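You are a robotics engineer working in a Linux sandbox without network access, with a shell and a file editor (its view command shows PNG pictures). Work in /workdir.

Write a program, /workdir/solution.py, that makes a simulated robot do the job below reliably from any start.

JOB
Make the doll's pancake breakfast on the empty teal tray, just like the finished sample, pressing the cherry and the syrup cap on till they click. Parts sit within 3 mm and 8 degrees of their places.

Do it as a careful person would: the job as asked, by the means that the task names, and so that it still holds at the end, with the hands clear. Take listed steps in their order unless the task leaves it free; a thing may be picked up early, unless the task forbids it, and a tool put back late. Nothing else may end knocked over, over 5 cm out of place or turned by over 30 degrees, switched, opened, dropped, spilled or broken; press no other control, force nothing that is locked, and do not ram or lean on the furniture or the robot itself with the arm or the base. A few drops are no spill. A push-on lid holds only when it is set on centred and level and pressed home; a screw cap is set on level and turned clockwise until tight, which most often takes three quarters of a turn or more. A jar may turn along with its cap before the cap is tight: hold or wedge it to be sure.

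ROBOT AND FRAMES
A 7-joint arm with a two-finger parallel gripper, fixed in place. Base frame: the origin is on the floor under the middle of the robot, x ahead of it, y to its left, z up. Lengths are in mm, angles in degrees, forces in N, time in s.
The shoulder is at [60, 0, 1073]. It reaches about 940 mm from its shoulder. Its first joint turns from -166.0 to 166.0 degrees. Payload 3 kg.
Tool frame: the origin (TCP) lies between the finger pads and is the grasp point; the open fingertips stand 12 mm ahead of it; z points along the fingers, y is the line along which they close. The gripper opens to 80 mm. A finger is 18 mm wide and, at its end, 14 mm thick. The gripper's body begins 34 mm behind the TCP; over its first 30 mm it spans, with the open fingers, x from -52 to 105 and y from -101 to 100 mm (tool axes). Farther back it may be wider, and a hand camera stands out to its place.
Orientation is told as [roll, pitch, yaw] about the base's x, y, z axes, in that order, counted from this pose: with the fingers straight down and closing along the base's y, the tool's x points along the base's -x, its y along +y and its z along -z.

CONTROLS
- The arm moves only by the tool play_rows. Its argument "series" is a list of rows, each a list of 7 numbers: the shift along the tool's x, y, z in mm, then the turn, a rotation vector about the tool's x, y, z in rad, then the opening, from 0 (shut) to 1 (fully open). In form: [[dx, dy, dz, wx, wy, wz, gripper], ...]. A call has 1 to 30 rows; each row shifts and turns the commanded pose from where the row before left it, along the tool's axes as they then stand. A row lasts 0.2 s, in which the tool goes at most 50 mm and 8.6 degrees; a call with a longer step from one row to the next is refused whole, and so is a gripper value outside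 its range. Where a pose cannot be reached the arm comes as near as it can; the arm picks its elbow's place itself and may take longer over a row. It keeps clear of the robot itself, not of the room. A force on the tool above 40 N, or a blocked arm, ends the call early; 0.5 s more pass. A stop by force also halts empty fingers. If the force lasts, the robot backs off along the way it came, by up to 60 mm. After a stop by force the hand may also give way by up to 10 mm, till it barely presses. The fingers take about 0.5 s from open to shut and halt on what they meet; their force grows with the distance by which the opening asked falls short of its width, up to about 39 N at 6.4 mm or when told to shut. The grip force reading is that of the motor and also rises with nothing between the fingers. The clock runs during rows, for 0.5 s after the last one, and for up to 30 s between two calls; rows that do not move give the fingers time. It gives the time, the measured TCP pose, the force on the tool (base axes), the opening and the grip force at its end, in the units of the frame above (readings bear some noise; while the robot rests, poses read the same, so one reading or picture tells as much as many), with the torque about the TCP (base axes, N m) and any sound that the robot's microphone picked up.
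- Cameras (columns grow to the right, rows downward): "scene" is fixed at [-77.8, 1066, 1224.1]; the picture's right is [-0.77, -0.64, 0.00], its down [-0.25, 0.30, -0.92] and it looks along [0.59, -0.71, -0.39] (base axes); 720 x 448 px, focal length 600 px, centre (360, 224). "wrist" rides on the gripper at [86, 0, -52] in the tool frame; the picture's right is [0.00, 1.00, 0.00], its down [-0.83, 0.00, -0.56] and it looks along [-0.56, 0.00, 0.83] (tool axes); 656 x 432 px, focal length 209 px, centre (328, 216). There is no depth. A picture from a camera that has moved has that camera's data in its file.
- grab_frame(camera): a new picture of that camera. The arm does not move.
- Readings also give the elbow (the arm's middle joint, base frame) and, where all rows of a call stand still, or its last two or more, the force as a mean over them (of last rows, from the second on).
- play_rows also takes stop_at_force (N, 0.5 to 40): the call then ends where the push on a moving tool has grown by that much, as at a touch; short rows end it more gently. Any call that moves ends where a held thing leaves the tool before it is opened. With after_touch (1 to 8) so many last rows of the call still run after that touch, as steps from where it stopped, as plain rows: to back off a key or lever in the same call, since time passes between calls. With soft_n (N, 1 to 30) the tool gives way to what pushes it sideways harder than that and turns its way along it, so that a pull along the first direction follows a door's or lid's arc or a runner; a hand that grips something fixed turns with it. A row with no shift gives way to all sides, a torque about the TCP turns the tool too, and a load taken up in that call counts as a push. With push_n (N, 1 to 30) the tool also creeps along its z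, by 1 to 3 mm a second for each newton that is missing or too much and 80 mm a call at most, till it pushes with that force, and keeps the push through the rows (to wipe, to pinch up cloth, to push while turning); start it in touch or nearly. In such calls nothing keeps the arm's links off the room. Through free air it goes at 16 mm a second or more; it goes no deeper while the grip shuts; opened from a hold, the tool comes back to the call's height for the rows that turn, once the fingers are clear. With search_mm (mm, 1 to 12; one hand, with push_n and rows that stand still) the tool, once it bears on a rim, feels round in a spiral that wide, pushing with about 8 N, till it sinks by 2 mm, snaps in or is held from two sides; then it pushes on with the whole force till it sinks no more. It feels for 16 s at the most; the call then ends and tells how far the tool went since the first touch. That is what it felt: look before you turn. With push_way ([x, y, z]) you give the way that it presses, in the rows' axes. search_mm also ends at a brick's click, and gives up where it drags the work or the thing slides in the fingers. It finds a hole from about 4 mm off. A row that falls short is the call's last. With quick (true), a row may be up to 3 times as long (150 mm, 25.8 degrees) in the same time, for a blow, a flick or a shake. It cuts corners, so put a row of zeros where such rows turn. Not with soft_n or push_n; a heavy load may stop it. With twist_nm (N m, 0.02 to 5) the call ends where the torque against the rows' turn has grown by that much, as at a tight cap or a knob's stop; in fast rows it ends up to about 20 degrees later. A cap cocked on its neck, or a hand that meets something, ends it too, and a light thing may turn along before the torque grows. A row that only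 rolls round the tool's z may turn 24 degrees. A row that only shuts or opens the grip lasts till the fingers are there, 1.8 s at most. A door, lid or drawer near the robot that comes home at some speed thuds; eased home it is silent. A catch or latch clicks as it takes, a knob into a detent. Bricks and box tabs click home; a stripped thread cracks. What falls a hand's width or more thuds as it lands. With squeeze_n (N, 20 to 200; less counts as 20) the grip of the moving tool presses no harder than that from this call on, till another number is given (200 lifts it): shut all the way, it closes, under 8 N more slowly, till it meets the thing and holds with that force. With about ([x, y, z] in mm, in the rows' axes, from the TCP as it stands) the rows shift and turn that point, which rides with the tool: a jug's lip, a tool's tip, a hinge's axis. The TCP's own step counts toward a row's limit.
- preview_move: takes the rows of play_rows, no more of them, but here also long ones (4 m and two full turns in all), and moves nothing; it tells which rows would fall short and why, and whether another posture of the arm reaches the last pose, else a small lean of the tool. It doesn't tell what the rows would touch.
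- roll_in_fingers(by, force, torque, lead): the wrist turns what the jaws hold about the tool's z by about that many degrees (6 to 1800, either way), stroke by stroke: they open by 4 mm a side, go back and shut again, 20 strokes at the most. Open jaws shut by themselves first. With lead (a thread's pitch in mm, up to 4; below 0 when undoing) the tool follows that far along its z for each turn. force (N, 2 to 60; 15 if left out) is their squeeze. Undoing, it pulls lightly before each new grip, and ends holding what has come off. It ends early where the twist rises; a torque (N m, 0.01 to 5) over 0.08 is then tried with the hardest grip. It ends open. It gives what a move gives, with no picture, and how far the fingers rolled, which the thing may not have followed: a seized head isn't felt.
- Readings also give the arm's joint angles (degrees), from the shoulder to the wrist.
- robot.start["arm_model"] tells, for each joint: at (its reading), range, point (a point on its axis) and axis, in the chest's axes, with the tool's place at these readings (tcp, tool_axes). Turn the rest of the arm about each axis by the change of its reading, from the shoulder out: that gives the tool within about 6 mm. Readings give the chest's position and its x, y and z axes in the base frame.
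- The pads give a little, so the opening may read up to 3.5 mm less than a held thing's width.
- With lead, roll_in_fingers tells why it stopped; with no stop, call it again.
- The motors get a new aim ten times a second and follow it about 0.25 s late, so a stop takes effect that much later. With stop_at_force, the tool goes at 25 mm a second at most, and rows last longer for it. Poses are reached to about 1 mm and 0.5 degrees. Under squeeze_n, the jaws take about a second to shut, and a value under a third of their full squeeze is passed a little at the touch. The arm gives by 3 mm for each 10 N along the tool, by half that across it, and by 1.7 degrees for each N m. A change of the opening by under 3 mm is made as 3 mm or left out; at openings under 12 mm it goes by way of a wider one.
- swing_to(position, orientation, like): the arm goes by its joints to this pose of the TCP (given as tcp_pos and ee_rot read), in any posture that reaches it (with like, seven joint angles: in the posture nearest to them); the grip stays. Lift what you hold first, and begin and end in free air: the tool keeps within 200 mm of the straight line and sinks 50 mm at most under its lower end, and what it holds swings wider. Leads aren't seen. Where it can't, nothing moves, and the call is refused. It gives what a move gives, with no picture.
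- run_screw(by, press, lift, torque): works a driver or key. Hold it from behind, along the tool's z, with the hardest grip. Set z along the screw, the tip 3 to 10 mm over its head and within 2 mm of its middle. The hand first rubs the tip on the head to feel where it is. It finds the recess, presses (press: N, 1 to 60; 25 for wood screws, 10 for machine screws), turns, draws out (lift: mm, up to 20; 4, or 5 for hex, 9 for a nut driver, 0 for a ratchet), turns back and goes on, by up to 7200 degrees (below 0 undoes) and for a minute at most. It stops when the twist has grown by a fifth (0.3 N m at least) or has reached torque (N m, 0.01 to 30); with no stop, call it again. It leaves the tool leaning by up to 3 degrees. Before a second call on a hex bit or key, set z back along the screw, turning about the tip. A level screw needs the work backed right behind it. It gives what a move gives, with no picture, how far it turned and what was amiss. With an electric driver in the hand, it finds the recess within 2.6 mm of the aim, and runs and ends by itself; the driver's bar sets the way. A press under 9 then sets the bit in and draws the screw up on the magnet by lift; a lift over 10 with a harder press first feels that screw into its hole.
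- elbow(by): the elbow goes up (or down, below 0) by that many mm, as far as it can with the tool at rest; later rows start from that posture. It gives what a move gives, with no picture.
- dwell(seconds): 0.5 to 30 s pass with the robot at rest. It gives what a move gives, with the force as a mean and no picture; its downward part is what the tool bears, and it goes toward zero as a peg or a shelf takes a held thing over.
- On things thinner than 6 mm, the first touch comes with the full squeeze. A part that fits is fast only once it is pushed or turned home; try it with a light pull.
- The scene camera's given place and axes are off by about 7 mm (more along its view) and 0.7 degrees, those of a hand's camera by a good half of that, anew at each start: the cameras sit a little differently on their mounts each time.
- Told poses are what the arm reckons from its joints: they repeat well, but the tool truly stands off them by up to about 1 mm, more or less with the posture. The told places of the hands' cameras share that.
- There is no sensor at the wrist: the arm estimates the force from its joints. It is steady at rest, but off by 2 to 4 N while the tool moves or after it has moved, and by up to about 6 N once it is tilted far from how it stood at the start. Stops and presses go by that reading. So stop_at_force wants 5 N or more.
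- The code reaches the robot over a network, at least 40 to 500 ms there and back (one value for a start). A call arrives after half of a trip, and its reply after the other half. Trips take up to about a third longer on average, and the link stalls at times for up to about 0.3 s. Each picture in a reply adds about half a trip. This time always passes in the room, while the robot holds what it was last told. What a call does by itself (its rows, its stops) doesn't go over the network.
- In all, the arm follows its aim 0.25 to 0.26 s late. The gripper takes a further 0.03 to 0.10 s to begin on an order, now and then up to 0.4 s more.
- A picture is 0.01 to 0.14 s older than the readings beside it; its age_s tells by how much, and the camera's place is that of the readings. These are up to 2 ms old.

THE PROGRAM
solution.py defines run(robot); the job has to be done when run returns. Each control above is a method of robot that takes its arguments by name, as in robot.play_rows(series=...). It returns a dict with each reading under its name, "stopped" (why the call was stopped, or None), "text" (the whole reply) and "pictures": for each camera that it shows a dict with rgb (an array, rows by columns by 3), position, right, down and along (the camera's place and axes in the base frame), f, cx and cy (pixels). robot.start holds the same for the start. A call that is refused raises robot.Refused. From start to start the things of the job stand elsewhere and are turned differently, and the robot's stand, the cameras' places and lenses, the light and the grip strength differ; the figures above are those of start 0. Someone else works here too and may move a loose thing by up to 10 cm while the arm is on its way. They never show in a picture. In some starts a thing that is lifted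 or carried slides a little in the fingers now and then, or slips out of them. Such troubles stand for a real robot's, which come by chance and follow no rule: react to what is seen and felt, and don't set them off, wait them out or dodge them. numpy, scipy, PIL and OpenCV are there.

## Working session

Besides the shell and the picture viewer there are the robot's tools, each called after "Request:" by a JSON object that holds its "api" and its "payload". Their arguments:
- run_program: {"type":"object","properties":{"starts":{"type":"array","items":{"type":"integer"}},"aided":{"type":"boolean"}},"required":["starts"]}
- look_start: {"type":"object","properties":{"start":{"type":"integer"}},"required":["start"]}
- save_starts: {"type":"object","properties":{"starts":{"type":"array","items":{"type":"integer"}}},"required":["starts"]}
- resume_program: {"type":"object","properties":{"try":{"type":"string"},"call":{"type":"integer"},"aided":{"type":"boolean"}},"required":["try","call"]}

Start 0 reads:
clock: 0.0
tcp_pos: [395.7, 280.7, 1034.6]
ee_rot: [0.0, 0.0, 0.1]
ft_force: [0.0, 0.0, 0.0]
torque: [0.0, 0.0, 0.0]
gripper_width: 80.0
finger_force: 0.1
joint angles: [39.7, -16.4, 0.2, 142.2, 0.1, 54.2, 39.7]
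elbow: [52.0, -6.0, 1399.1]
chest position: [-0.0, 0.0, 1073.0]
chest axes: [[1.0, 0.0, 0.0], [0.0, 1.0, 0.0], [0.0, 0.0, 1.0]]
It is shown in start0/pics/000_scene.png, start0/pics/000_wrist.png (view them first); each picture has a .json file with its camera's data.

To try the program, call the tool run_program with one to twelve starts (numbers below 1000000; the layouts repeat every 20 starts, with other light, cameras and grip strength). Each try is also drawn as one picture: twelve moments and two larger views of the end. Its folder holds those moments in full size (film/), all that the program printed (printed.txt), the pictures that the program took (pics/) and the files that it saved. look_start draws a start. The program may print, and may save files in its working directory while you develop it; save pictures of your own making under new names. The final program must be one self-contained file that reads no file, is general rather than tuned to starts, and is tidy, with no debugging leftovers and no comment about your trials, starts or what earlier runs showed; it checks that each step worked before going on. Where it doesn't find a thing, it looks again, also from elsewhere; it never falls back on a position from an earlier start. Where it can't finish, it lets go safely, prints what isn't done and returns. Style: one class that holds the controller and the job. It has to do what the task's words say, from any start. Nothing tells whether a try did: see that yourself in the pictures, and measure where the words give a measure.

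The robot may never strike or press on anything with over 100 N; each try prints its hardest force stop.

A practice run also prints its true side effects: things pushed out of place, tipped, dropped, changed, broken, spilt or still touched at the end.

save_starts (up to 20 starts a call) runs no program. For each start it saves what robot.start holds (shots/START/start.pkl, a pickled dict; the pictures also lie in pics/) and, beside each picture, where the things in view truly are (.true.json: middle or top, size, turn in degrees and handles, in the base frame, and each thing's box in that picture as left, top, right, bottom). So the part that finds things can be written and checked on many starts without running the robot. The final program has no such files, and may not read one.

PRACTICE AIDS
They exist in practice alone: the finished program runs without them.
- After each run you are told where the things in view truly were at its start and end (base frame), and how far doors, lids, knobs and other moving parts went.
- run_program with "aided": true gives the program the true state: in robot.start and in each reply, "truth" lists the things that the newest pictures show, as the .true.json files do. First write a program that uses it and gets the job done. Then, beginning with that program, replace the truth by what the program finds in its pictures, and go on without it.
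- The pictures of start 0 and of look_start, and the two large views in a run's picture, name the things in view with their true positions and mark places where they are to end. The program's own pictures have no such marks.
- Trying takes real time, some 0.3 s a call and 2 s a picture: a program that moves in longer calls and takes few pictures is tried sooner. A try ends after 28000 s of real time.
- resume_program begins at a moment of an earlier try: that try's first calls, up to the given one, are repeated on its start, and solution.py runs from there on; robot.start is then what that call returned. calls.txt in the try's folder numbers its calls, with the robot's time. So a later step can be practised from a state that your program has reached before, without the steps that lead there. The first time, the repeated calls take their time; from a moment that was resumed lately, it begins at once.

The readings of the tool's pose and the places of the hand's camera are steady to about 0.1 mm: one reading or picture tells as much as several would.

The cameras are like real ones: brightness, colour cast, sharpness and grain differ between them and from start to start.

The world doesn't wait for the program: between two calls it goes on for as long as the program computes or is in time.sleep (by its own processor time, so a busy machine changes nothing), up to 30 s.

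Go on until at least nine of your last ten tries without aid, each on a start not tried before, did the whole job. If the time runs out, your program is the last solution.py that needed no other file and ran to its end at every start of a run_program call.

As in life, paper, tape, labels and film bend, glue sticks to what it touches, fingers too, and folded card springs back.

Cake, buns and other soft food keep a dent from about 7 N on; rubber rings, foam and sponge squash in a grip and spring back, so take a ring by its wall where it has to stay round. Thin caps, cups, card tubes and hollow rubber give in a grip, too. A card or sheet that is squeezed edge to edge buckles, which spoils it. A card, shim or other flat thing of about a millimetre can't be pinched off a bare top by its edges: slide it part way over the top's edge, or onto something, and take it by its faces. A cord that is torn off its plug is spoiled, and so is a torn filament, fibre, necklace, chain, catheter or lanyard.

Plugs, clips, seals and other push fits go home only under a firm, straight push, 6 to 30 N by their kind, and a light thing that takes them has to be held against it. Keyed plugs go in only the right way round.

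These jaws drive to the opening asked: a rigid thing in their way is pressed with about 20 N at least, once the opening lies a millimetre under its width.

```bash
cd /workdir; ls -laR . | head -50; cat start0/pics/*.json; nproc; free -g; python3 -c "import cv2, scipy, numpy; print(cv2.__version__, scipy.__version__, numpy.__version__)"; python3 --version
```

```text
.:
total 16
drwxr-xr-x  4 agent agent 4096 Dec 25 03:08 .
drwxr-xr-x 22 root  root  4096 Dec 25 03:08 ..
drwxr-xr-x  2 agent agent 4096 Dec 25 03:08 pics
drwxr-xr-x  3 agent agent 4096 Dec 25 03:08 start0

./pics:
total 8
drwxr-xr-x 2 agent agent 4096 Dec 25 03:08 .
drwxr-xr-x 4 agent agent 4096 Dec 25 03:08 ..

./start0:
total 12
drwxr-xr-x 3 agent agent 4096 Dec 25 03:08 .
drwxr-xr-x 4 agent agent 4096 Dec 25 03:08 ..
drwxr-xr-x 2 agent agent 4096 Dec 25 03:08 pics

./start0/pics:
total 996
drwxr-xr-x 2 agent agent   4096 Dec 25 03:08 .
drwxr-xr-x 3 agent agent   4096 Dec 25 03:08 ..
-rw-r--r-- 1 agent agent    198 Jan  1  1970 000_scene.json
-rw-r--r-- 1 agent agent 542156 Jan  1  1970 000_scene.png
-rw-r--r-- 1 agent agent    193 Jan  1  1970 000_wrist.json
-rw-r--r-- 1 agent agent 456925 Jan  1  1970 000_wrist.png
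{"position": [-77.8, 1066.0, 1224.1], "right": [-0.7721, -0.6355, 0.0], "down": [-0.2462, 0.2992, -0.9219], "along": [0.5858, -0.7118, -0.3874], "f": 600.2, "cx": 360.0, "cy": 224.0, "age_s": 0.083}{"position": [309.6, 280.5, 1087.0], "right": [-0.0013, 1.0, -0.0013], "down": [0.828, 0.0017, 0.5608], "along": [0.5608, -0.0003, -0.828], "f": 208.7, "cx": 328.0, "cy": 216.0, "age_s": 0.096}2
               total        used        free      shared  buff/cache   available
Mem:               3           0           3           0           0           3
Swap:              0           0           0
4.12.0 1.16.1 2.3.5
Python 3.13.15
```

View /workdir/start0/pics/000_scene.png

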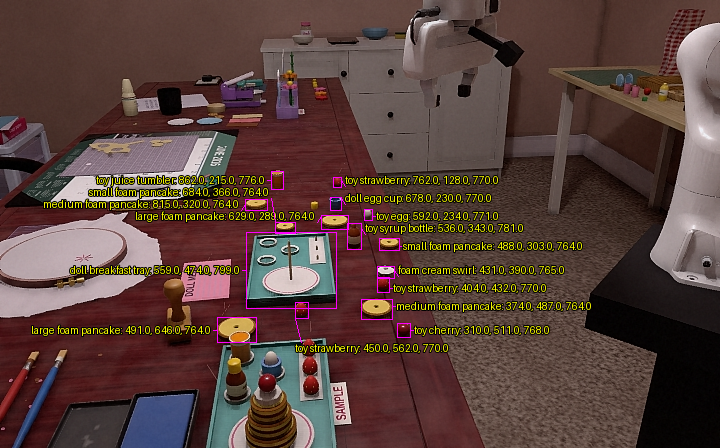

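View /workdir/start0/pics/000_wrist.png

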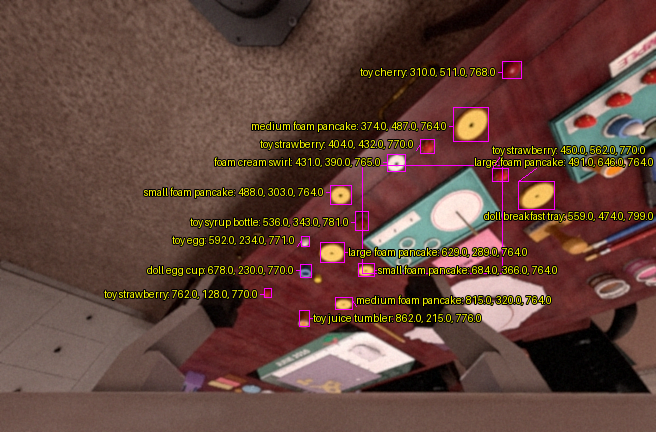

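Request:
{"api": "save_starts", "payload": {"starts": [0,1,2,3,4,5,6,7,8,9,10,11,12,13,14,15,16,17,18,19]}}

```text
shots/0: start.pkl, pics/000_scene.true.json, pics/000_wrist.true.json
shots/1: start.pkl, pics/000_scene.true.json, pics/000_wrist.true.json
shots/2: start.pkl, pics/000_scene.true.json, pics/000_wrist.true.json
shots/3: start.pkl, pics/000_scene.true.json, pics/000_wrist.true.json
shots/4: start.pkl, pics/000_scene.true.json, pics/000_wrist.true.json
shots/5: start.pkl, pics/000_scene.true.json, pics/000_wrist.true.json
shots/6: start.pkl, pics/000_scene.true.json, pics/000_wrist.true.json
shots/7: start.pkl, pics/000_scene.true.json, pics/000_wrist.true.json
shots/8: start.pkl, pics/000_scene.true.json, pics/000_wrist.true.json
shots/9: start.pkl, pics/000_scene.true.json, pics/000_wrist.true.json
shots/10: start.pkl, pics/000_scene.true.json, pics/000_wrist.true.json
shots/11: start.pkl, pics/000_scene.true.json, pics/000_wrist.true.json
shots/12: start.pkl, pics/000_scene.true.json, pics/000_wrist.true.json
shots/13: start.pkl, pics/000_scene.true.json, pics/000_wrist.true.json
shots/14: start.pkl, pics/000_scene.true.json, pics/000_wrist.true.json
shots/15: start.pkl, pics/000_scene.true.json, pics/000_wrist.true.json
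shots/16: start.pkl, pics/000_scene.true.json, pics/000_wrist.true.json
shots/17: start.pkl, pics/000_scene.true.json, pics/000_wrist.true.json
shots/18: start.pkl, pics/000_scene.true.json, pics/000_wrist.true.json
shots/19: start.pkl, pics/000_scene.true.json, pics/000_wrist.true.json
```

```bash
cd /workdir; ls -R shots/0; cat shots/0/pics/000_scene.true.json; echo; cat shots/0/pics/000_wrist.true.json; echo; python3 -c "
import pickle
d=pickle.load(open('shots/0/start.pkl','rb'))
for k,v in d.items():
    if k=='pictures':
        for c,p in v.items(): print(c,{a:(b if a!='rgb' else b.shape) for a,b in p.items()})
    else: print(k,':',v)
"
```

```text
shots/0:
pics
start.pkl

shots/0/pics:
000_scene.json
000_scene.png
000_scene.true.json
000_wrist.json
000_wrist.png
000_wrist.true.json
{"time_s": 0.0, "things": [{"name": "doll breakfast tray", "centre": [559.0, 474.0, 799.0], "size": [220.0, 130.0, 79.0], "yaw": -45.0, "tilt": 0, "foot_top_z": [760.0, 839.0], "box": [246, 232, 336, 308]}, {"name": "large foam pancake", "centre": [491.0, 646.0, 764.0], "size": [52.0, 52.0, 8.0], "yaw": -106.0, "tilt": 0, "foot_top_z": [760.0, 768.0], "box": [217, 317, 256, 342]}, {"name": "large foam pancake", "centre": [629.0, 289.0, 764.0], "size": [52.0, 52.0, 8.0], "yaw": -2.0, "tilt": 0, "foot_top_z": [760.0, 768.0], "box": [321, 215, 348, 229]}, {"name": "medium foam pancake", "centre": [815.0, 320.0, 764.0], "size": [44.0, 44.0, 8.0], "yaw": -119.0, "tilt": 0, "foot_top_z": [760.0, 768.0], "box": [245, 199, 267, 210]}, {"name": "medium foam pancake", "centre": [374.0, 487.0, 764.0], "size": [44.0, 44.0, 8.0], "yaw": -23.0, "tilt": 0, "foot_top_z": [760.0, 768.0], "box": [361, 299, 392, 319]}, {"name": "small foam pancake", "centre": [684.0, 366.0, 764.0], "size": [36.0, 36.0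, 8.0], "yaw": -90.0, "tilt": 0, "foot_top_z": [760.0, 768.0], "box": [275, 222, 295, 233]}, {"name": "small foam pancake", "centre": [488.0, 303.0, 764.0], "size": [36.0, 36.0, 8.0], "yaw": -147.0, "tilt": 0, "foot_top_z": [760.0, 768.0], "box": [379, 238, 399, 250]}, {"name": "foam cream swirl", "centre": [431.0, 390.0, 765.0], "size": [27.0, 27.0, 10.0], "yaw": 100.0, "tilt": 0, "foot_top_z": [760.0, 770.0], "box": [377, 266, 394, 278]}, {"name": "toy strawberry", "centre": [404.0, 432.0, 770.0], "size": [18.0, 18.0, 20.0], "yaw": 134.0, "tilt": 0, "foot_top_z": [760.0, 781.0], "box": [377, 277, 389, 292]}, {"name": "toy strawberry", "centre": [450.0, 562.0, 770.0], "size": [18.0, 18.0, 20.0], "yaw": -163.0, "tilt": 0, "foot_top_z": [760.0, 781.0], "box": [295, 302, 308, 318]}, {"name": "toy strawberry", "centre": [762.0, 128.0, 770.0], "size": [18.0, 18.0, 20.0], "yaw": 131.0, "tilt": 0, "foot_top_z": [760.0, 781.0], "box": [333, 177, 341, 187]}, {"name": "doll egg cup", "centre": [678.0, 230.0, 770.0], "size": [24.0, 24.0, 20.0], "yaw": 130.0, "tilt": 0, "foot_top_z": [760.0, 780.0], "box": [330, 197, 341, 210]}, {"name": "toy egg", "centre": [592.0, 234.0, 771.0], "size": [16.0, 16.0, 22.0], "yaw": -69.0, "tilt": 0, "foot_top_z": [760.0, 781.0], "box": [364, 209, 372, 220]}, {"name": "toy juice tumbler", "centre": [862.0, 215.0, 776.0], "size": [24.0, 24.0, 33.0], "yaw": 95.0, "tilt": 0, "foot_top_z": [760.0, 793.0], "box": [271, 171, 283, 189]}, {"name": "toy syrup bottle", "centre": [536.0, 343.0, 781.0], "size": [22.0, 22.0, 43.0], "yaw": 75.0, "tilt": 0, "foot_top_z": [760.0, 803.0], "box": [347, 223, 361, 249]}, {"name": "toy cherry", "centre": [310.0, 511.0, 768.0], "size": [18.0, 18.0, 16.0], "yaw": 112.0, "tilt": 0, "foot_top_z": [760.0, 776.0], "box": [397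, 323, 410, 337]}]}
{"time_s": 0.0, "things": [{"name": "doll breakfast tray", "centre": [559.0, 474.0, 799.0], "size": [220.0, 130.0, 79.0], "yaw": -45.0, "tilt": 0, "foot_top_z": [760.0, 839.0], "box": [362, 165, 502, 273]}, {"name": "large foam pancake", "centre": [491.0, 646.0, 764.0], "size": [52.0, 52.0, 8.0], "yaw": -106.0, "tilt": 0, "foot_top_z": [760.0, 768.0], "box": [518, 181, 554, 209]}, {"name": "large foam pancake", "centre": [629.0, 289.0, 764.0], "size": [52.0, 52.0, 8.0], "yaw": -2.0, "tilt": 0, "foot_top_z": [760.0, 768.0], "box": [320, 242, 344, 262]}, {"name": "medium foam pancake", "centre": [815.0, 320.0, 764.0], "size": [44.0, 44.0, 8.0], "yaw": -119.0, "tilt": 0, "foot_top_z": [760.0, 768.0], "box": [335, 297, 352, 309]}, {"name": "medium foam pancake", "centre": [374.0, 487.0, 764.0], "size": [44.0, 44.0, 8.0], "yaw": -23.0, "tilt": 0, "foot_top_z": [760.0, 768.0], "box": [453, 107, 488, 141]}, {"name": "small foam pancake", "centre": [684.0, 366.0, 764.0], "size": [36.0, 36.0, 8.0], "yaw": -90.0, "tilt": 0, "foot_top_z": [760.0, 768.0], "box": [358, 263, 374, 276]}, {"name": "small foam pancake", "centre": [488.0, 303.0, 764.0], "size": [36.0, 36.0, 8.0], "yaw": -147.0, "tilt": 0, "foot_top_z": [760.0, 768.0], "box": [330, 185, 351, 204]}, {"name": "foam cream swirl", "centre": [431.0, 390.0, 765.0], "size": [27.0, 27.0, 10.0], "yaw": 100.0, "tilt": 0, "foot_top_z": [760.0, 770.0], "box": [387, 154, 405, 171]}, {"name": "toy strawberry", "centre": [404.0, 432.0, 770.0], "size": [18.0, 18.0, 20.0], "yaw": 134.0, "tilt": 0, "foot_top_z": [760.0, 781.0], "box": [420, 139, 434, 153]}, {"name": "toy strawberry", "centre": [450.0, 562.0, 770.0], "size": [18.0, 18.0, 20.0], "yaw": -163.0, "tilt": 0, "foot_top_z": [760.0, 781.0], "box": [492, 168, 508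, 181]}, {"name": "toy strawberry", "centre": [762.0, 128.0, 770.0], "size": [18.0, 18.0, 20.0], "yaw": 131.0, "tilt": 0, "foot_top_z": [760.0, 781.0], "box": [264, 288, 271, 297]}, {"name": "doll egg cup", "centre": [678.0, 230.0, 770.0], "size": [24.0, 24.0, 20.0], "yaw": 130.0, "tilt": 0, "foot_top_z": [760.0, 780.0], "box": [300, 264, 311, 277]}, {"name": "toy egg", "centre": [592.0, 234.0, 771.0], "size": [16.0, 16.0, 22.0], "yaw": -69.0, "tilt": 0, "foot_top_z": [760.0, 781.0], "box": [301, 236, 309, 246]}, {"name": "toy juice tumbler", "centre": [862.0, 215.0, 776.0], "size": [24.0, 24.0, 33.0], "yaw": 95.0, "tilt": 0, "foot_top_z": [760.0, 793.0], "box": [299, 310, 309, 326]}, {"name": "toy syrup bottle", "centre": [536.0, 343.0, 781.0], "size": [22.0, 22.0, 43.0], "yaw": 75.0, "tilt": 0, "foot_top_z": [760.0, 803.0], "box": [355, 211, 368, 230]}, {"name": "toy cherry", "centre": [310.0, 511.0, 768.0], "size": [18.0, 18.0, 16.0], "yaw": 112.0, "tilt": 0, "foot_top_z": [760.0, 776.0], "box": [502, 61, 521, 78]}]}
stopped : None
text : clock: 0.0
tcp_pos: [395.7, 280.7, 1034.6]
ee_rot: [0.0, 0.0, 0.1]
ft_force: [0.0, 0.0, 0.0]
torque: [0.0, 0.0, 0.0]
gripper_width: 80.0
finger_force: 0.1
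joint angles: [39.7, -16.4, 0.2, 142.2, 0.1, 54.2, 39.7]
elbow: [52.0, -6.0, 1399.1]
chest position: [-0.0, 0.0, 1073.0]
chest axes: [[1.0, 0.0, 0.0], [0.0, 1.0, 0.0], [0.0, 0.0, 1.0]]
clock : 0.0
tcp_pos : [395.7, 280.7, 1034.6]
ee_rot : [0.0, 0.0, 0.1]
ft_force : [0.0, 0.0, 0.0]
torque : [0.0, 0.0, 0.0]
gripper_width : 80.0
finger_force : 0.1
joint angles : [39.7, -16.4, 0.2, 142.2, 0.1, 54.2, 39.7]
elbow : [52.0, -6.0, 1399.1]
chest position : [-0.0, 0.0, 1073.0]
chest axes : [[1.0, 0.0, 0.0], [0.0, 1.0, 0.0], [0.0, 0.0, 1.0]]
scene {'position': array([ -77.8, 1066. , 1224.1]), 'right': array([-0.7721, -0.6355,  0.    ]), 'down': array([-0.2462,  0.2992, -0.9219]), 'along': array([ 0.5858, -0.7118, -0.3874]), 'f': 600.2, 'cx': 360.0, 'cy': 224.0, 'age_s': 0.083, 'rgb': (448, 720, 3)}
wrist {'position': array([ 309.6,  280.5, 1087. ]), 'right': array([-0.0013,  1.    , -0.0013]), 'down': array([0.828 , 0.0017, 0.5608]), 'along': array([ 5.608e-01, -3.000e-04, -8.280e-01]), 'f': 208.7, 'cx': 328.0, 'cy': 216.0, 'age_s': 0.096, 'rgb': (432, 656, 3)}
arm_model : {'at': [39.68, -16.39, 0.2, 142.21, 0.08, 54.19, 39.7], 'range': [[-164.0, 164.0], [-99.0, 99.0], [-164.0, 164.0], [6.0, 174.0], [-164.0, 164.0], [-33.0, 179.0], [-209.0, 119.0]], 'point': [[60.0, 0.0, 0.0], [60.0, 0.0, 0.0], [-8.6, -56.9, 303.2], [52.1, -6.2, 326.4], [328.2, 224.2, 168.6], [328.2, 224.2, 168.6], [395.8, 280.6, 61.6]], 'axis': [[0.0, 0.0, 1.0], [-0.6385, 0.7696, 0.0], [-0.2172, -0.1802, 0.9593], [-0.641, 0.7675, -0.001], [0.6227, 0.5194, -0.5852], [-0.6404, 0.768, 0.0002], [-0.0003, 0.0, -1.0]], 'slides': [False, False, False, False, False, False, False], 'tcp': [395.8, 280.6, -38.4], 'tool_axes': [[-1.0, -0.0021, 0.0003], [-0.0021, 1.0, 0.0], [-0.0003, 0.0, -1.0]]}
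```

```bash
cd /workdir; mkdir -p w; python3 -c "
from PIL import Image
im=Image.open('shots/0/pics/000_scene.png').crop((160,150,440,448)).resize((1120,1192),Image.LANCZOS); im.save('w/a.png')
import json
for s in range(20):
    d=json.load(open(f'shots/{s}/pics/000_scene.true.json'))
    d2=json.load(open(f'shots/{s}/pics/000_wrist.true.json'))
    import pickle
    p=pickle.load(open(f'shots/{s}/start.pkl','rb'))
    print('==',s,len(d['things']),len(d2['things']),p['tcp_pos'],p['ee_rot'],p['chest position'],p['pictures']['scene']['position'],p['pictures']['scene']['f'],p['pictures']['wrist']['f'])
    print('   ', '; '.join(f\"{t['name'].split()[0][:3]}{t['name'].split()[-1]} {int(t['centre'][0])},{int(t['centre'][1])},{int(t['foot_top_z'][0])}\"+(f\" yaw{t['yaw']}\" if 'tray' in t['name'] else '') for t in d['things']))
"
```

```text
== 0 16 16 [395.7, 280.7, 1034.6] [0.0, 0.0, 0.1] [-0.0, 0.0, 1073.0] [ -77.8 1066.  1224.1] 600.2 208.7
    doltray 559,474,760 yaw-45.0; larpancake 491,646,760; larpancake 629,289,760; medpancake 815,320,760; medpancake 374,487,760; smapancake 684,366,760; smapancake 488,303,760; foaswirl 431,390,760; toystrawberry 404,432,760; toystrawberry 450,562,760; toystrawberry 762,128,760; dolcup 678,230,760; toyegg 592,234,760; toytumbler 862,215,760; toybottle 536,343,760; toycherry 310,511,760
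== 1 16 16 [222.1, 388.3, 1027.0] [0.0, 0.0, 0.0] [0.1, 0.0, 1072.9] [ 439.2 1288.8 1258. ] 615.4 208.7
    doltray 417,545,760 yaw-45.0; larpancake 295,659,760; larpancake 641,364,760; medpancake 672,239,760; medpancake 197,562,760; smapancake 571,410,760; smapancake 395,398,760; foaswirl 271,523,760; toystrawberry 522,424,760; toystrawberry 415,345,760; toystrawberry 471,396,760; dolcup 592,218,760; toyegg 379,449,760; toytumbler 315,456,760; toybottle 716,296,760; toycherry 115,632,760
== 2 16 16 [470.9, 116.6, 1049.6] [0.0, 0.0, 0.0] [-0.0, 0.1, 1073.0] [ 691.2 1056.7 1182.9] 600.6 208.7
    doltray 488,332,760 yaw-45.0; larpancake 361,435,760; larpancake 701,56,760; medpancake 767,104,760; medpancake 305,315,760; smapancake 548,163,760; smapancake 433,185,760; foaswirl 377,297,760; toystrawberry 378,222,760; toystrawberry 597,139,760; toystrawberry 426,256,760; dolcup 636,70,760; toyegg 557,43,760; toytumbler 713,181,760; toybottle 798,13,760; toycherry 186,378,760
== 3 16 16 [396.2, 204.8, 1041.9] [0.0, 0.1, 0.0] [0.1, 0.0, 1072.9] [ 907.4 1080.9 1230. ] 558.6 208.7
    doltray 419,478,760 yaw-46.0; larpancake 285,582,760; larpancake 423,299,760; medpancake 578,301,760; medpancake 267,406,760; smapancake 701,285,760; smapancake 506,323,760; foaswirl 351,321,760; toystrawberry 198,461,760; toystrawberry 350,623,760; toystrawberry 556,370,760; dolcup 568,145,760; toyegg 716,124,760; toytumbler 493,231,760; toybottle 645,262,760; toycherry 335,413,760
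== 4 16 16 [95.3, 520.8, 1026.5] [0.2, 0.1, 0.1] [-0.1, -0.0, 1073.1] [ 676.5 1105.  1268.2] 568.5 208.7
    doltray 382,439,760 yaw-45.0; larpancake 300,583,760; larpancake 619,46,760; medpancake 377,229,760; medpancake 213,505,760; smapancake 517,331,760; smapancake 446,172,760; foaswirl 198,384,760; toystrawberry 453,271,760; toystrawberry 273,309,760; toystrawberry 253,409,760; dolcup 650,258,760; toyegg 683,182,760; toytumbler 547,203,760; toybottle 678,92,760; toycherry 145,482,760
== 5 16 16 [372.9, 345.8, 1042.0] [0.0, 0.0, -0.1] [0.0, -0.1, 1073.1] [ 551.3 1205.9 1311.2] 615.4 208.7
    doltray 577,457,760 yaw-45.0; larpancake 454,404,760; larpancake 584,254,760; medpancake 722,197,760; medpancake 436,549,760; smapancake 876,252,760; smapancake 816,76,760; foaswirl 486,614,760; toystrawberry 497,304,760; toystrawberry 687,354,760; toystrawberry 544,340,760; dolcup 853,163,760; toyegg 715,281,760; toytumbler 758,113,760; toybottle 648,321,760; toycherry 407,473,760
== 6 16 16 [174.1, 374.2, 1020.5] [0.0, 0.0, 0.1] [-0.0, 0.0, 1073.0] [ 595.4 1200.9 1326.2] 615.4 208.7
    doltray 577,471,760 yaw-45.0; larpancake 417,556,760; larpancake 748,187,760; medpancake 766,279,760; medpancake 415,409,760; smapancake 878,244,760; smapancake 689,339,760; foaswirl 516,370,760; toystrawberry 642,290,760; toystrawberry 510,600,760; toystrawberry 683,228,760; dolcup 535,273,760; toyegg 483,285,760; toytumbler 896,182,760; toybottle 700,149,760; toycherry 464,619,760
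== 7 16 16 [397.0, 155.6, 1104.4] [0.0, 0.0, 0.0] [0.2, 0.2, 1073.0] [-282.6 1002.1 1121.3] 615.4 208.7
    doltray 452,439,760 yaw-45.0; larpancake 334,558,760; larpancake 426,300,760; medpancake 671,228,760; medpancake 258,471,760; smapancake 762,187,760; smapancake 587,127,760; foaswirl 368,369,760; toystrawberry 561,184,760; toystrawberry 494,202,760; toystrawberry 545,273,760; dolcup 305,366,760; toyegg 471,242,760; toytumbler 621,340,760; toybottle 636,86,760; toycherry 413,601,760
== 8 16 16 [405.8, 385.5, 1030.8] [0.0, 0.0, 0.0] [0.0, 0.0, 1072.9] [ 398.  1196.3 1168.9] 615.4 208.7
    doltray 495,389,760 yaw-42.0; larpancake 392,544,760; larpancake 516,191,760; medpancake 755,125,760; medpancake 275,418,760; smapancake 698,189,760; smapancake 768,228,760; foaswirl 472,239,760; toystrawberry 585,279,760; toystrawberry 656,284,760; toystrawberry 381,267,760; dolcup 638,34,760; toyegg 415,333,760; toytumbler 725,52,760; toybottle 582,166,760; toycherry 359,319,760
== 9 16 16 [492.1, -21.3, 1096.3] [0.0, 0.0, 0.0] [-0.1, 0.1, 1072.8] [-188.2 1005.3 1155. ] 615.4 208.7
    doltray 488,403,760 yaw-45.0; larpancake 300,430,760; larpancake 810,164,760; medpancake 616,254,760; medpancake 375,282,760; smapancake 722,42,760; smapancake 474,213,760; foaswirl 351,365,760; toystrawberry 539,192,760; toystrawberry 446,296,760; toystrawberry 649,216,760; dolcup 594,105,760; toyegg 661,131,760; toytumbler 593,193,760; toybottle 693,266,760; toycherry 184,523,760
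== 10 16 16 [498.5, 200.6, 1069.2] [0.0, 0.0, 0.0] [0.0, 0.0, 1072.9] [1022.4  784.5 1327. ] 604.4 208.7
    doltray 411,406,760 yaw-46.0; larpancake 308,527,760; larpancake 447,202,760; medpancake 608,199,760; medpancake 339,309,760; smapancake 555,124,760; smapancake 564,324,760; foaswirl 237,368,760; toystrawberry 295,356,760; toystrawberry 417,266,760; toystrawberry 256,448,760; dolcup 747,166,760; toyegg 475,107,760; toytumbler 668,256,760; toybottle 545,247,760; toycherry 302,258,760
== 11 16 16 [387.5, 15.3, 1097.2] [0.0, 0.1, 0.0] [0.1, -0.1, 1073.0] [ 142.3 1248.5 1157.4] 615.4 208.7
    doltray 348,463,760 yaw-44.0; larpancake 288,623,760; larpancake 481,208,760; medpancake 565,114,760; medpancake 129,473,760; smapancake 495,366,760; smapancake 439,330,760; foaswirl 310,265,760; toystrawberry 240,383,760; toystrawberry 388,285,760; toystrawberry 306,372,760; dolcup 546,187,760; toyegg 498,276,760; toytumbler 567,321,760; toybottle 468,134,760; toycherry 196,437,760
== 12 16 16 [403.3, 75.1, 1088.4] [0.0, 0.1, 0.1] [-0.1, -0.0, 1073.0] [ 450.3 1239.1 1117.7] 615.4 208.7
    doltray 589,439,760 yaw-46.0; larpancake 453,523,760; larpancake 631,221,760; medpancake 762,62,760; medpancake 420,385,760; smapancake 898,230,760; smapancake 796,143,760; foaswirl 511,312,760; toystrawberry 437,448,760; toystrawberry 749,340,760; toystrawberry 708,163,760; dolcup 719,279,760; toyegg 730,213,760; toytumbler 667,311,760; toybottle 795,244,760; toycherry 334,493,760
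== 13 16 16 [424.8, 331.5, 1092.8] [0.0, 0.1, -0.1] [0.1, 0.1, 1072.9] [ 332.1 1229.  1122.4] 615.4 208.7
    doltray 454,442,760 yaw-45.0; larpancake 275,441,760; larpancake 504,197,760; medpancake 576,245,760; medpancake 326,537,760; smapancake 561,157,760; smapancake 694,102,760; foaswirl 335,339,760; toystrawberry 306,376,760; toystrawberry 375,593,760; toystrawberry 649,39,760; dolcup 701,220,760; toyegg 592,78,760; toytumbler 753,133,760; toybottle 635,301,760; toycherry 170,526,760
== 14 16 16 [352.5, 333.1, 1055.2] [0.0, 0.0, 0.1] [0.1, -0.1, 1073.0] [1172.2  480.3 1180.7] 615.4 208.7
    doltray 537,70,760 yaw-92.0; larpancake 497,258,760; larpancake 388,-209,760; medpancake 534,-131,760; medpancake 343,208,760; smapancake 553,-237,760; smapancake 428,-20,760; foaswirl 426,186,760; toystrawberry 412,247,760; toystrawberry 375,124,760; toystrawberry 462,-196,760; dolcup 468,-308,760; toyegg 430,93,760; toytumbler 369,-61,760; toybottle 447,-117,760; toycherry 367,425,760
== 15 16 16 [165.0, 381.7, 1064.6] [-0.1, 0.0, 0.1] [0.0, 0.0, 1073.1] [ 636.4 1244.2 1229.7] 615.4 208.7
    doltray 541,488,760 yaw-43.0; larpancake 402,585,760; larpancake 702,234,760; medpancake 743,362,760; medpancake 338,506,760; smapancake 739,143,760; smapancake 680,406,760; foaswirl 375,435,760; toystrawberry 520,356,760; toystrawberry 646,163,760; toystrawberry 417,390,760; dolcup 545,306,760; toyegg 794,287,760; toytumbler 590,260,760; toybottle 782,179,760; toycherry 444,430,760
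== 16 16 16 [93.4, 532.2, 1062.6] [0.0, 0.0, 0.0] [-0.2, -0.0, 1073.0] [ -84.4 1249.6 1098. ] 615.4 208.7
    doltray 417,544,760 yaw-45.0; larpancake 342,695,760; larpancake 477,277,760; medpancake 639,374,760; medpancake 244,595,760; smapancake 395,413,760; smapancake 655,293,760; foaswirl 354,352,760; toystrawberry 473,371,760; toystrawberry 487,409,760; toystrawberry 289,457,760; dolcup 725,284,760; toyegg 608,429,760; toytumbler 556,304,760; toybottle 548,451,760; toycherry 188,562,760
== 17 16 16 [360.1, 324.8, 1071.2] [0.0, 0.0, 0.0] [-0.0, 0.3, 1073.1] [  -1.7 1220.6 1114.4] 615.4 208.7
    doltray 488,474,760 yaw-45.0; larpancake 336,434,760; larpancake 742,276,760; medpancake 830,201,760; medpancake 285,484,760; smapancake 752,124,760; smapancake 566,189,760; foaswirl 356,360,760; toystrawberry 457,355,760; toystrawberry 522,270,760; toystrawberry 496,331,760; dolcup 642,184,760; toyegg 704,189,760; toytumbler 667,320,760; toybottle 638,246,760; toycherry 332,524,760
== 18 16 16 [364.9, 424.7, 1088.4] [0.0, 0.0, 0.0] [0.2, -0.0, 1073.2] [ 644.3 1123.4 1273.6] 582.8 208.7
    doltray 346,474,760 yaw-45.0; larpancake 206,568,760; larpancake 382,245,760; medpancake 507,239,760; medpancake 138,499,760; smapancake 652,173,760; smapancake 574,302,760; foaswirl 233,415,760; toystrawberry 188,485,760; toystrawberry 272,383,760; toystrawberry 187,376,760; dolcup 452,301,760; toyegg 513,64,760; toytumbler 338,340,760; toybottle 478,397,760; toycherry 40,606,760
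== 19 16 16 [479.7, -201.5, 1025.4] [0.0, 0.0, 0.0] [-0.0, 0.1, 1073.0] [1086.3  595.6 1254.7] 605.6 208.7
    doltray 453,297,760 yaw-45.0; larpancake 328,412,760; larpancake 674,102,760; medpancake 426,142,760; medpancake 276,341,760; smapancake 598,76,760; smapancake 566,-31,760; foaswirl 344,194,760; toystrawberry 648,183,760; toystrawberry 556,126,760; toystrawberry 366,238,760; dolcup 486,22,760; toyegg 523,60,760; toytumbler 589,235,760; toybottle 655,-44,760; toycherry 391,442,760
```

View /workdir/w/a.png

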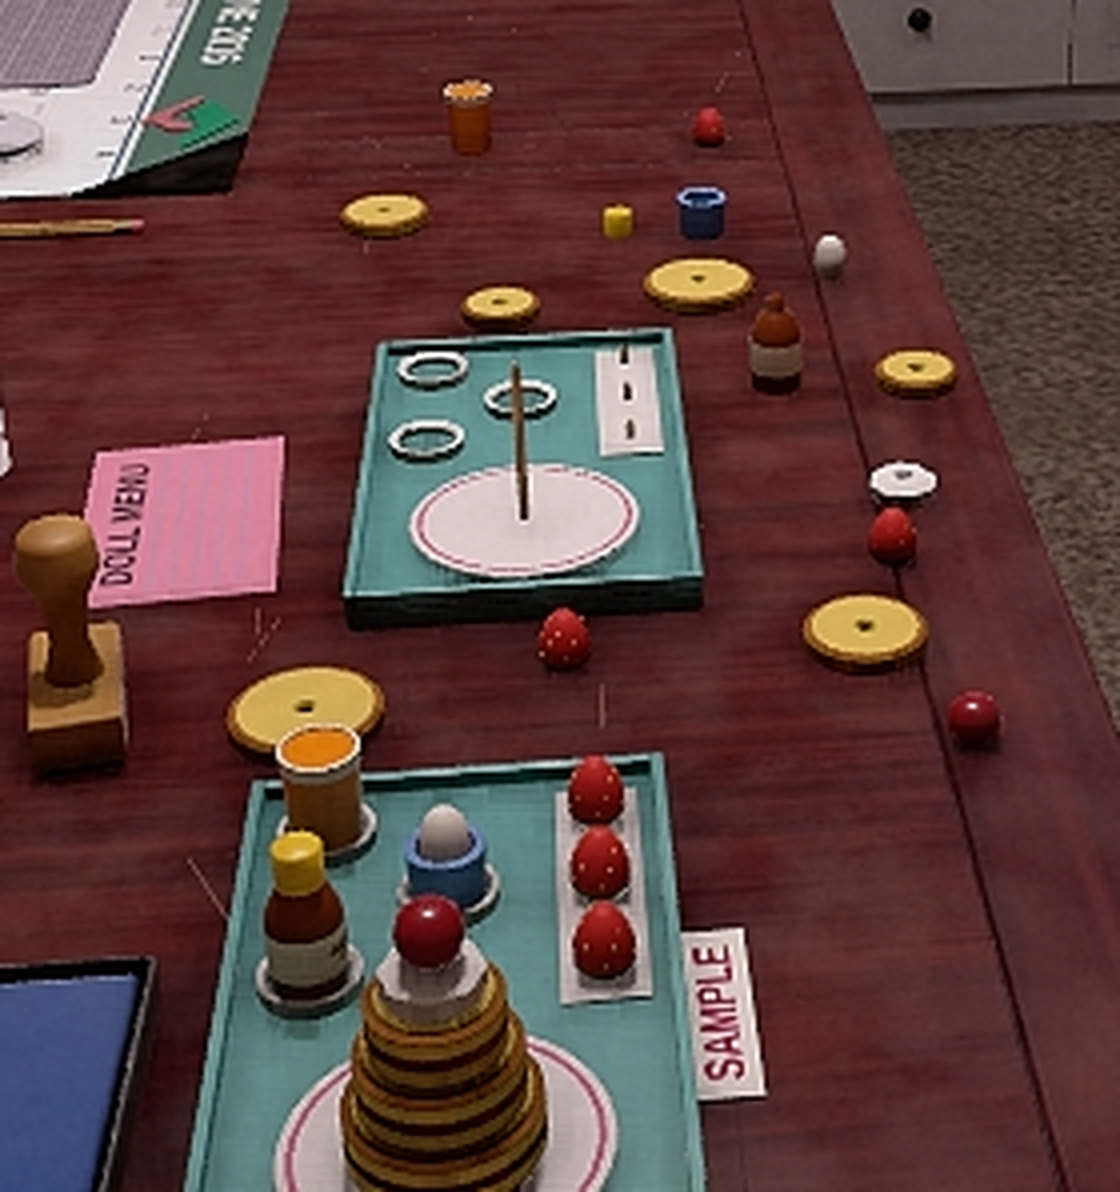

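```bash
cd /workdir; python3 -c "
from PIL import Image
for k in range(4):
    W=Image.new('RGB',(1440,448*3))
    for i in range(6):
        s=1+k*6+i
        if s>19: break
        W.paste(Image.open(f'shots/{s}/pics/000_scene.png'),((i%2)*720,(i//2)*448))
    W.save(f'w/m{k}.png')
"
```

```text
(no output)
```

View /workdir/w/m0.png

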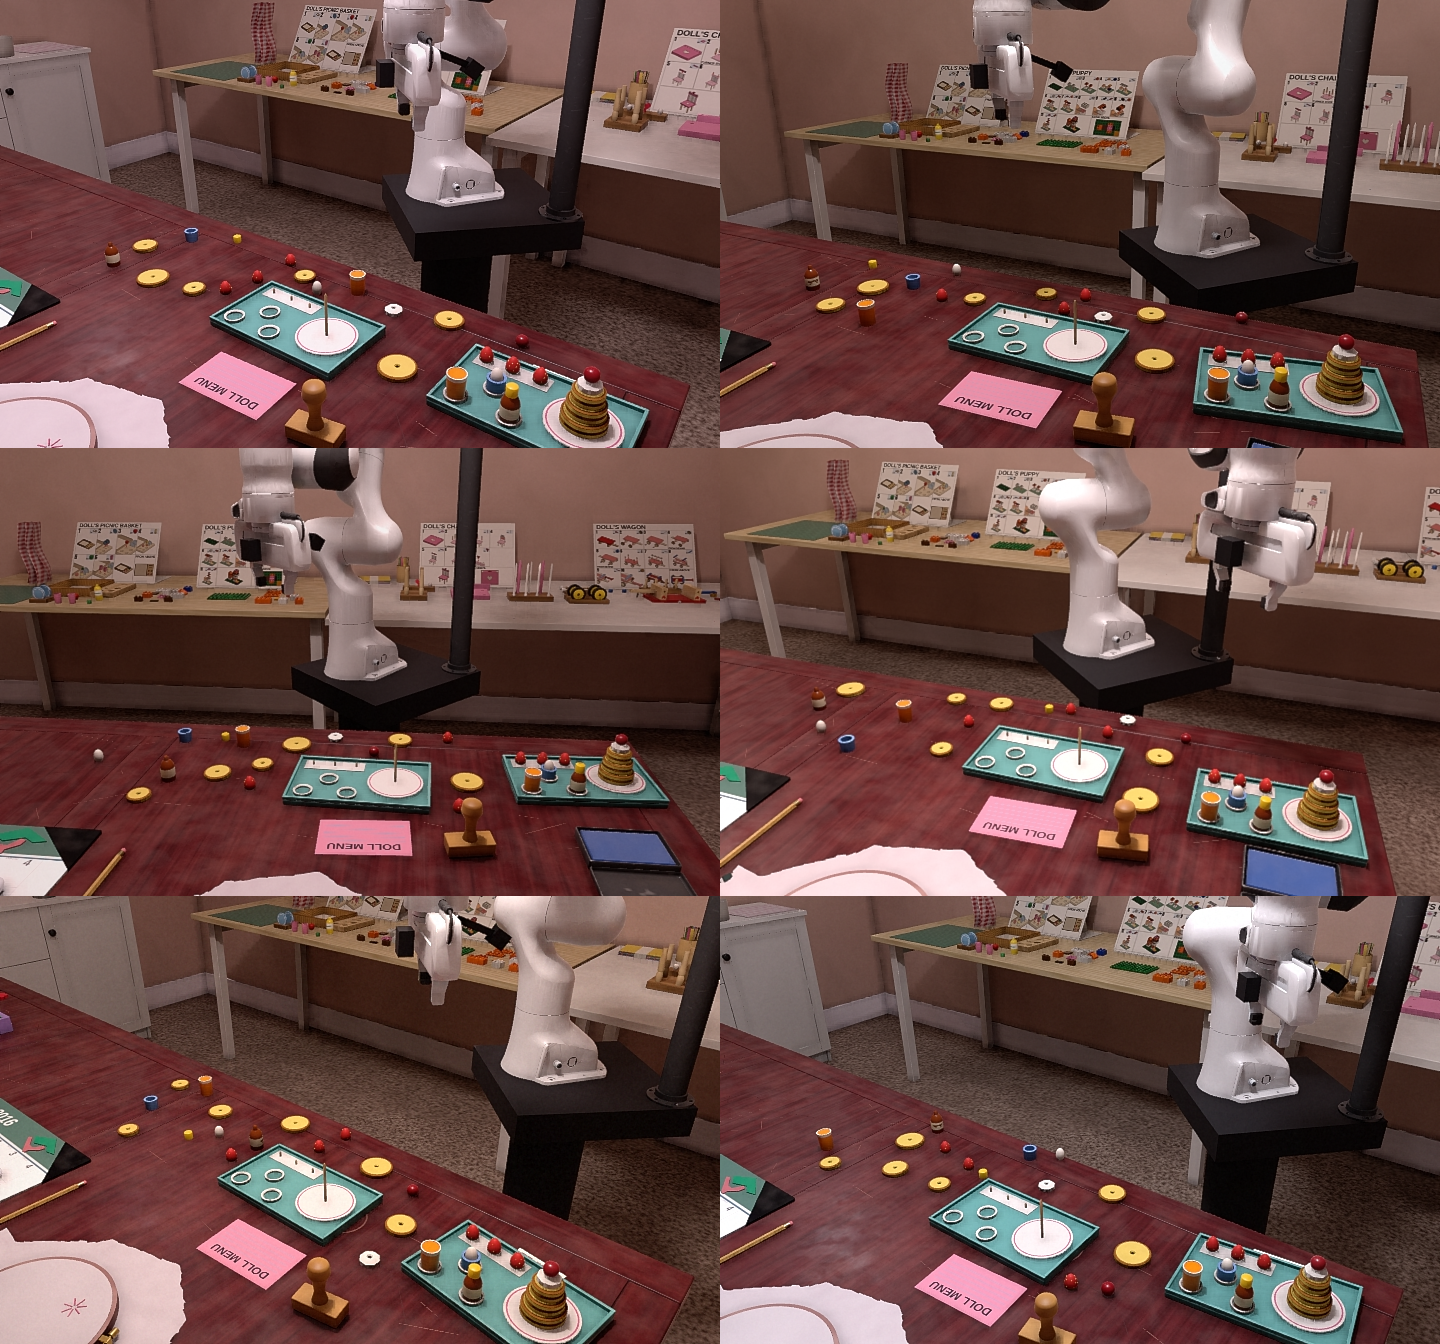

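View /workdir/w/m1.png

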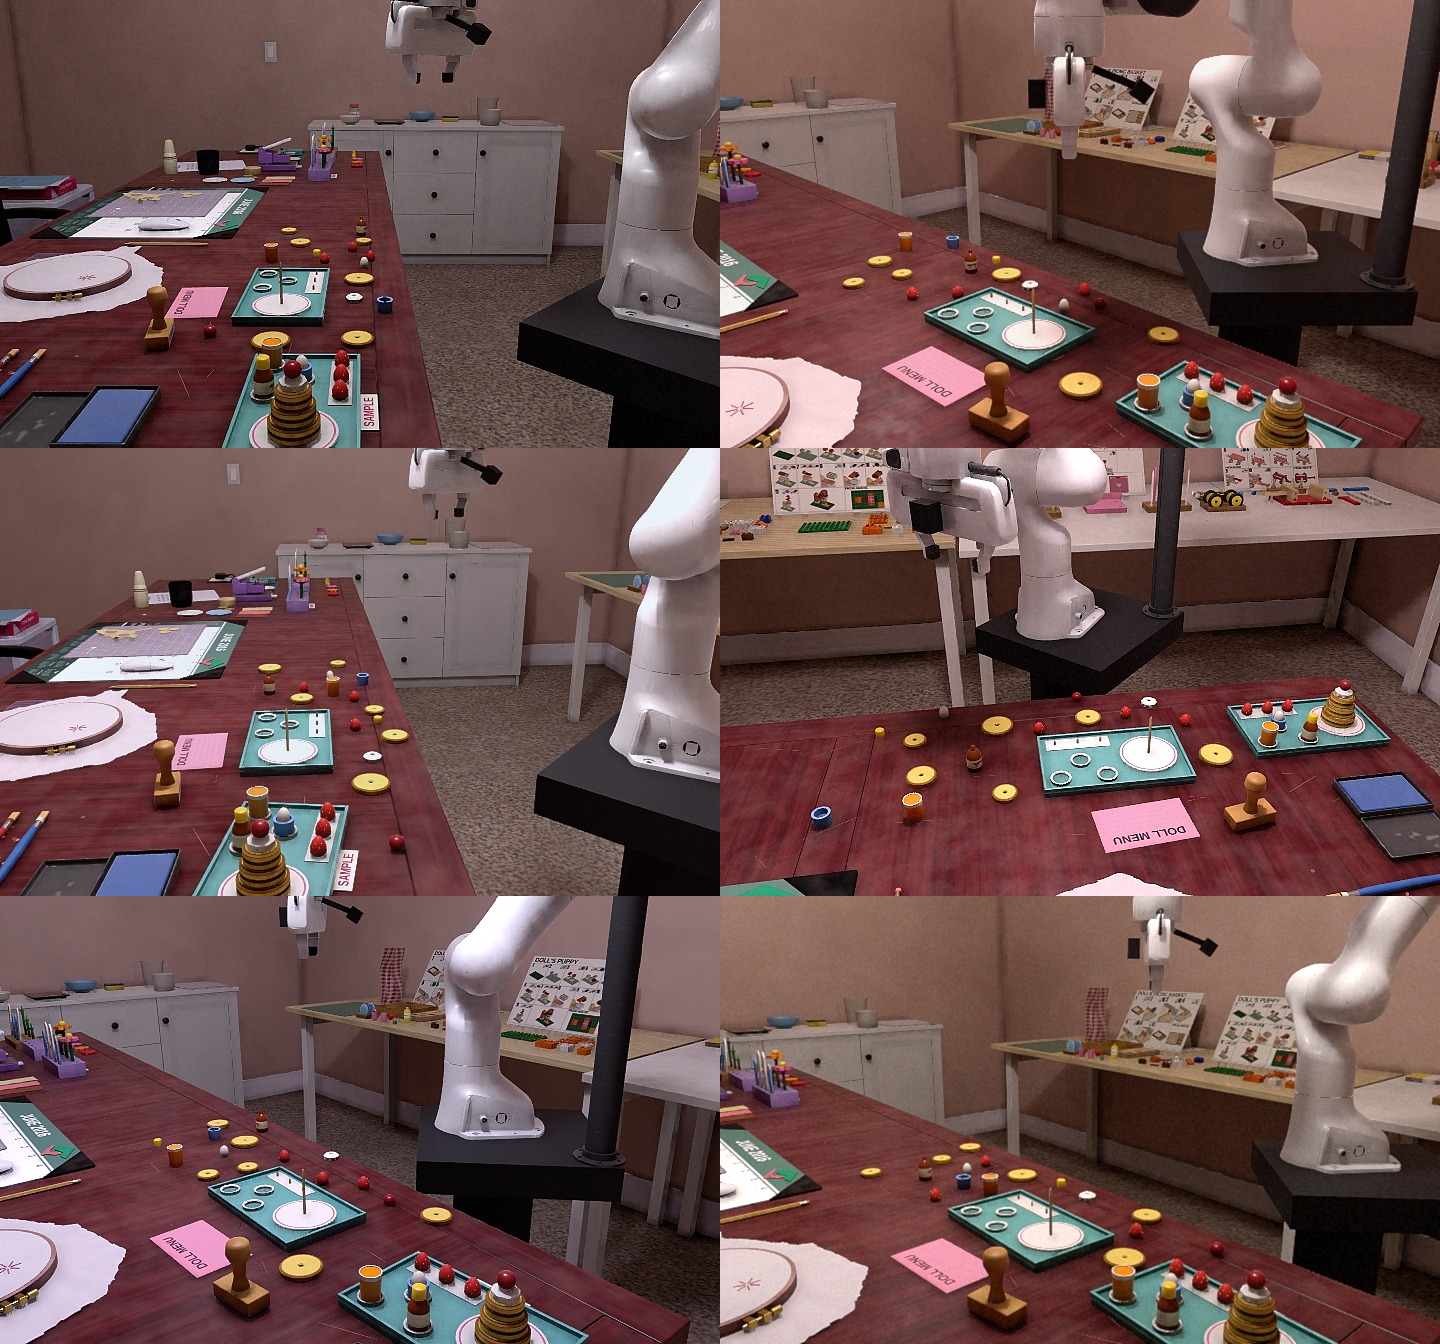

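View /workdir/w/m2.png

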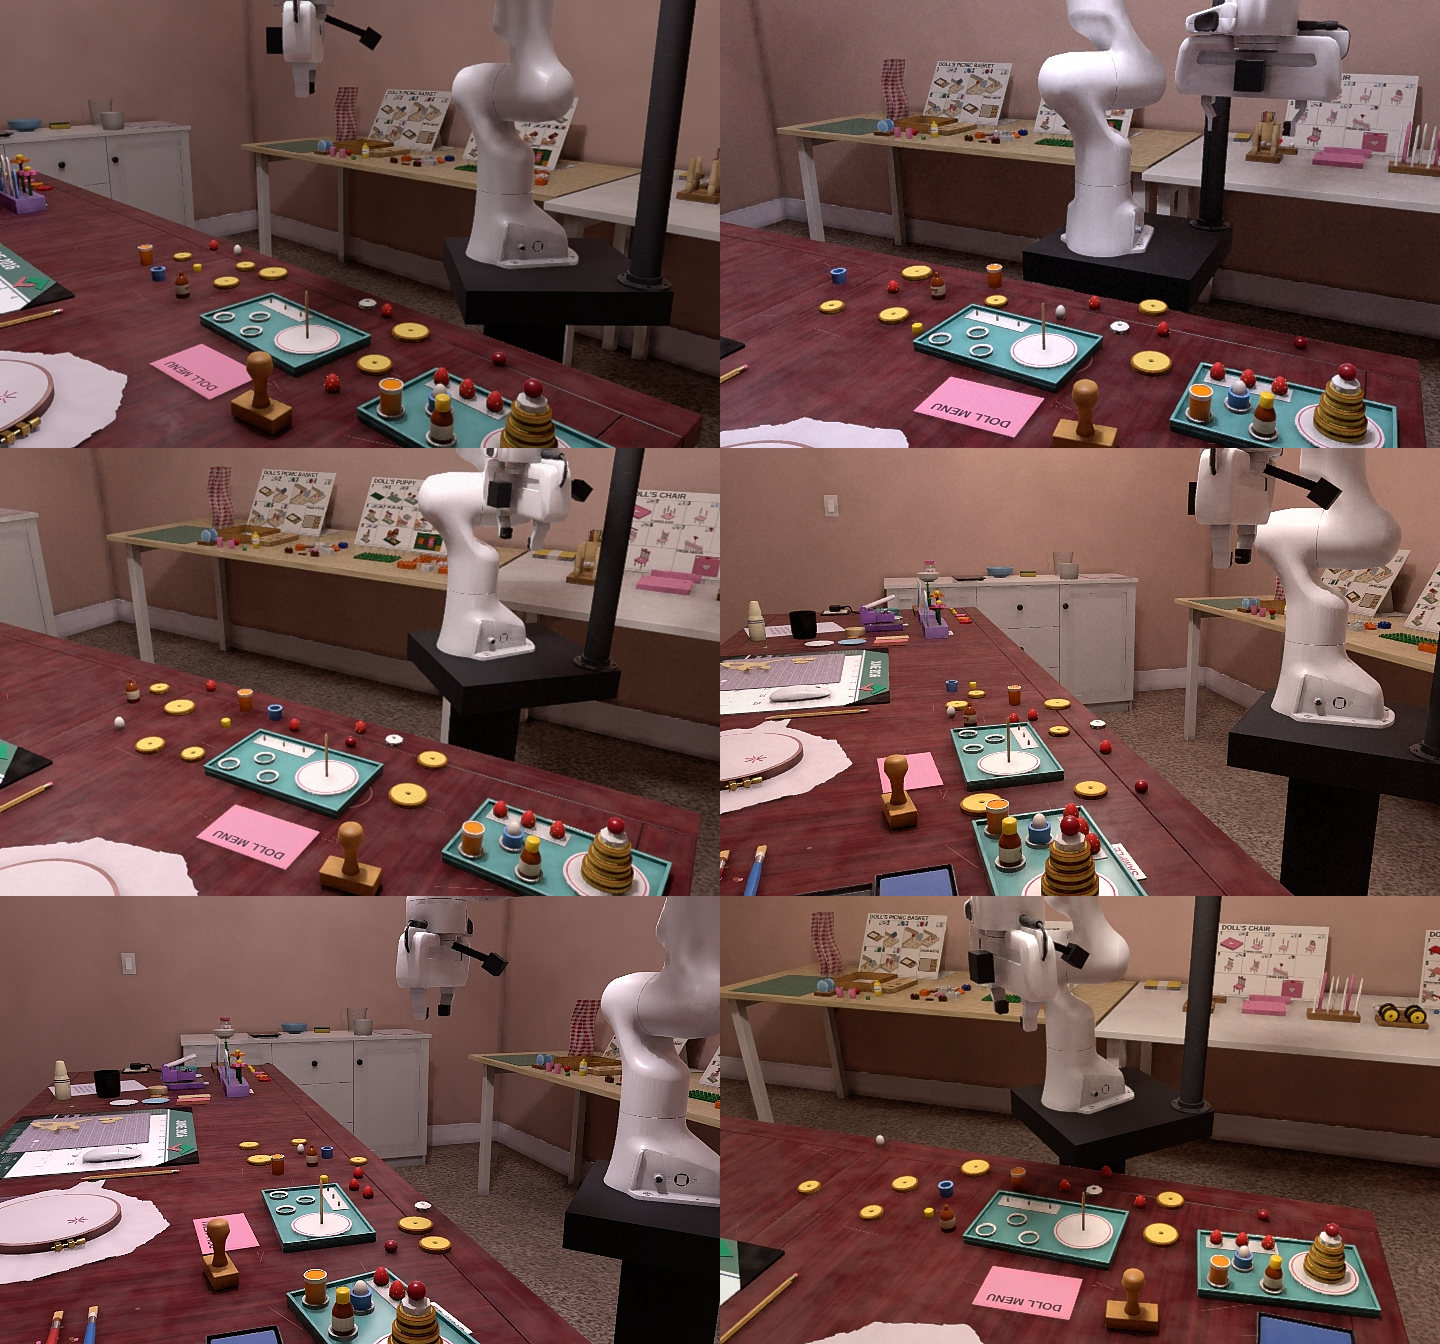

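Request:
{"api": "look_start", "payload": {"start": 10}}

```text
clock: 0.0
tcp_pos: [498.5, 200.6, 1069.2]
ee_rot: [0.0, 0.0, 0.0]
ft_force: [0.0, 0.0, 0.0]
torque: [0.0, 0.0, 0.0]
gripper_width: 80.1
finger_force: 0.1
joint angles: [22.8, -10.9, 1.7, 131.2, 0.4, 59.7, 24.3]
elbow: [78.8, 10.1, 1398.8]
chest position: [0.0, 0.0, 1072.9]
chest axes: [[1.0, 0.0, 0.0], [0.0, 1.0, 0.0], [0.0, 0.0, 1.0]]
pictures: runs/002_start10/pics/000_scene.png, runs/002_start10/pics/000_wrist.png
```

```bash
cd /workdir; ls . pics; python3 -c "
from PIL import Image
im=Image.open('shots/2/pics/000_scene.png').crop((460,320,700,448)).resize((1440,768),Image.LANCZOS); im.save('w/a.png')
"
```

```text
.:
pics
runs
shots
start0
w

pics:
```

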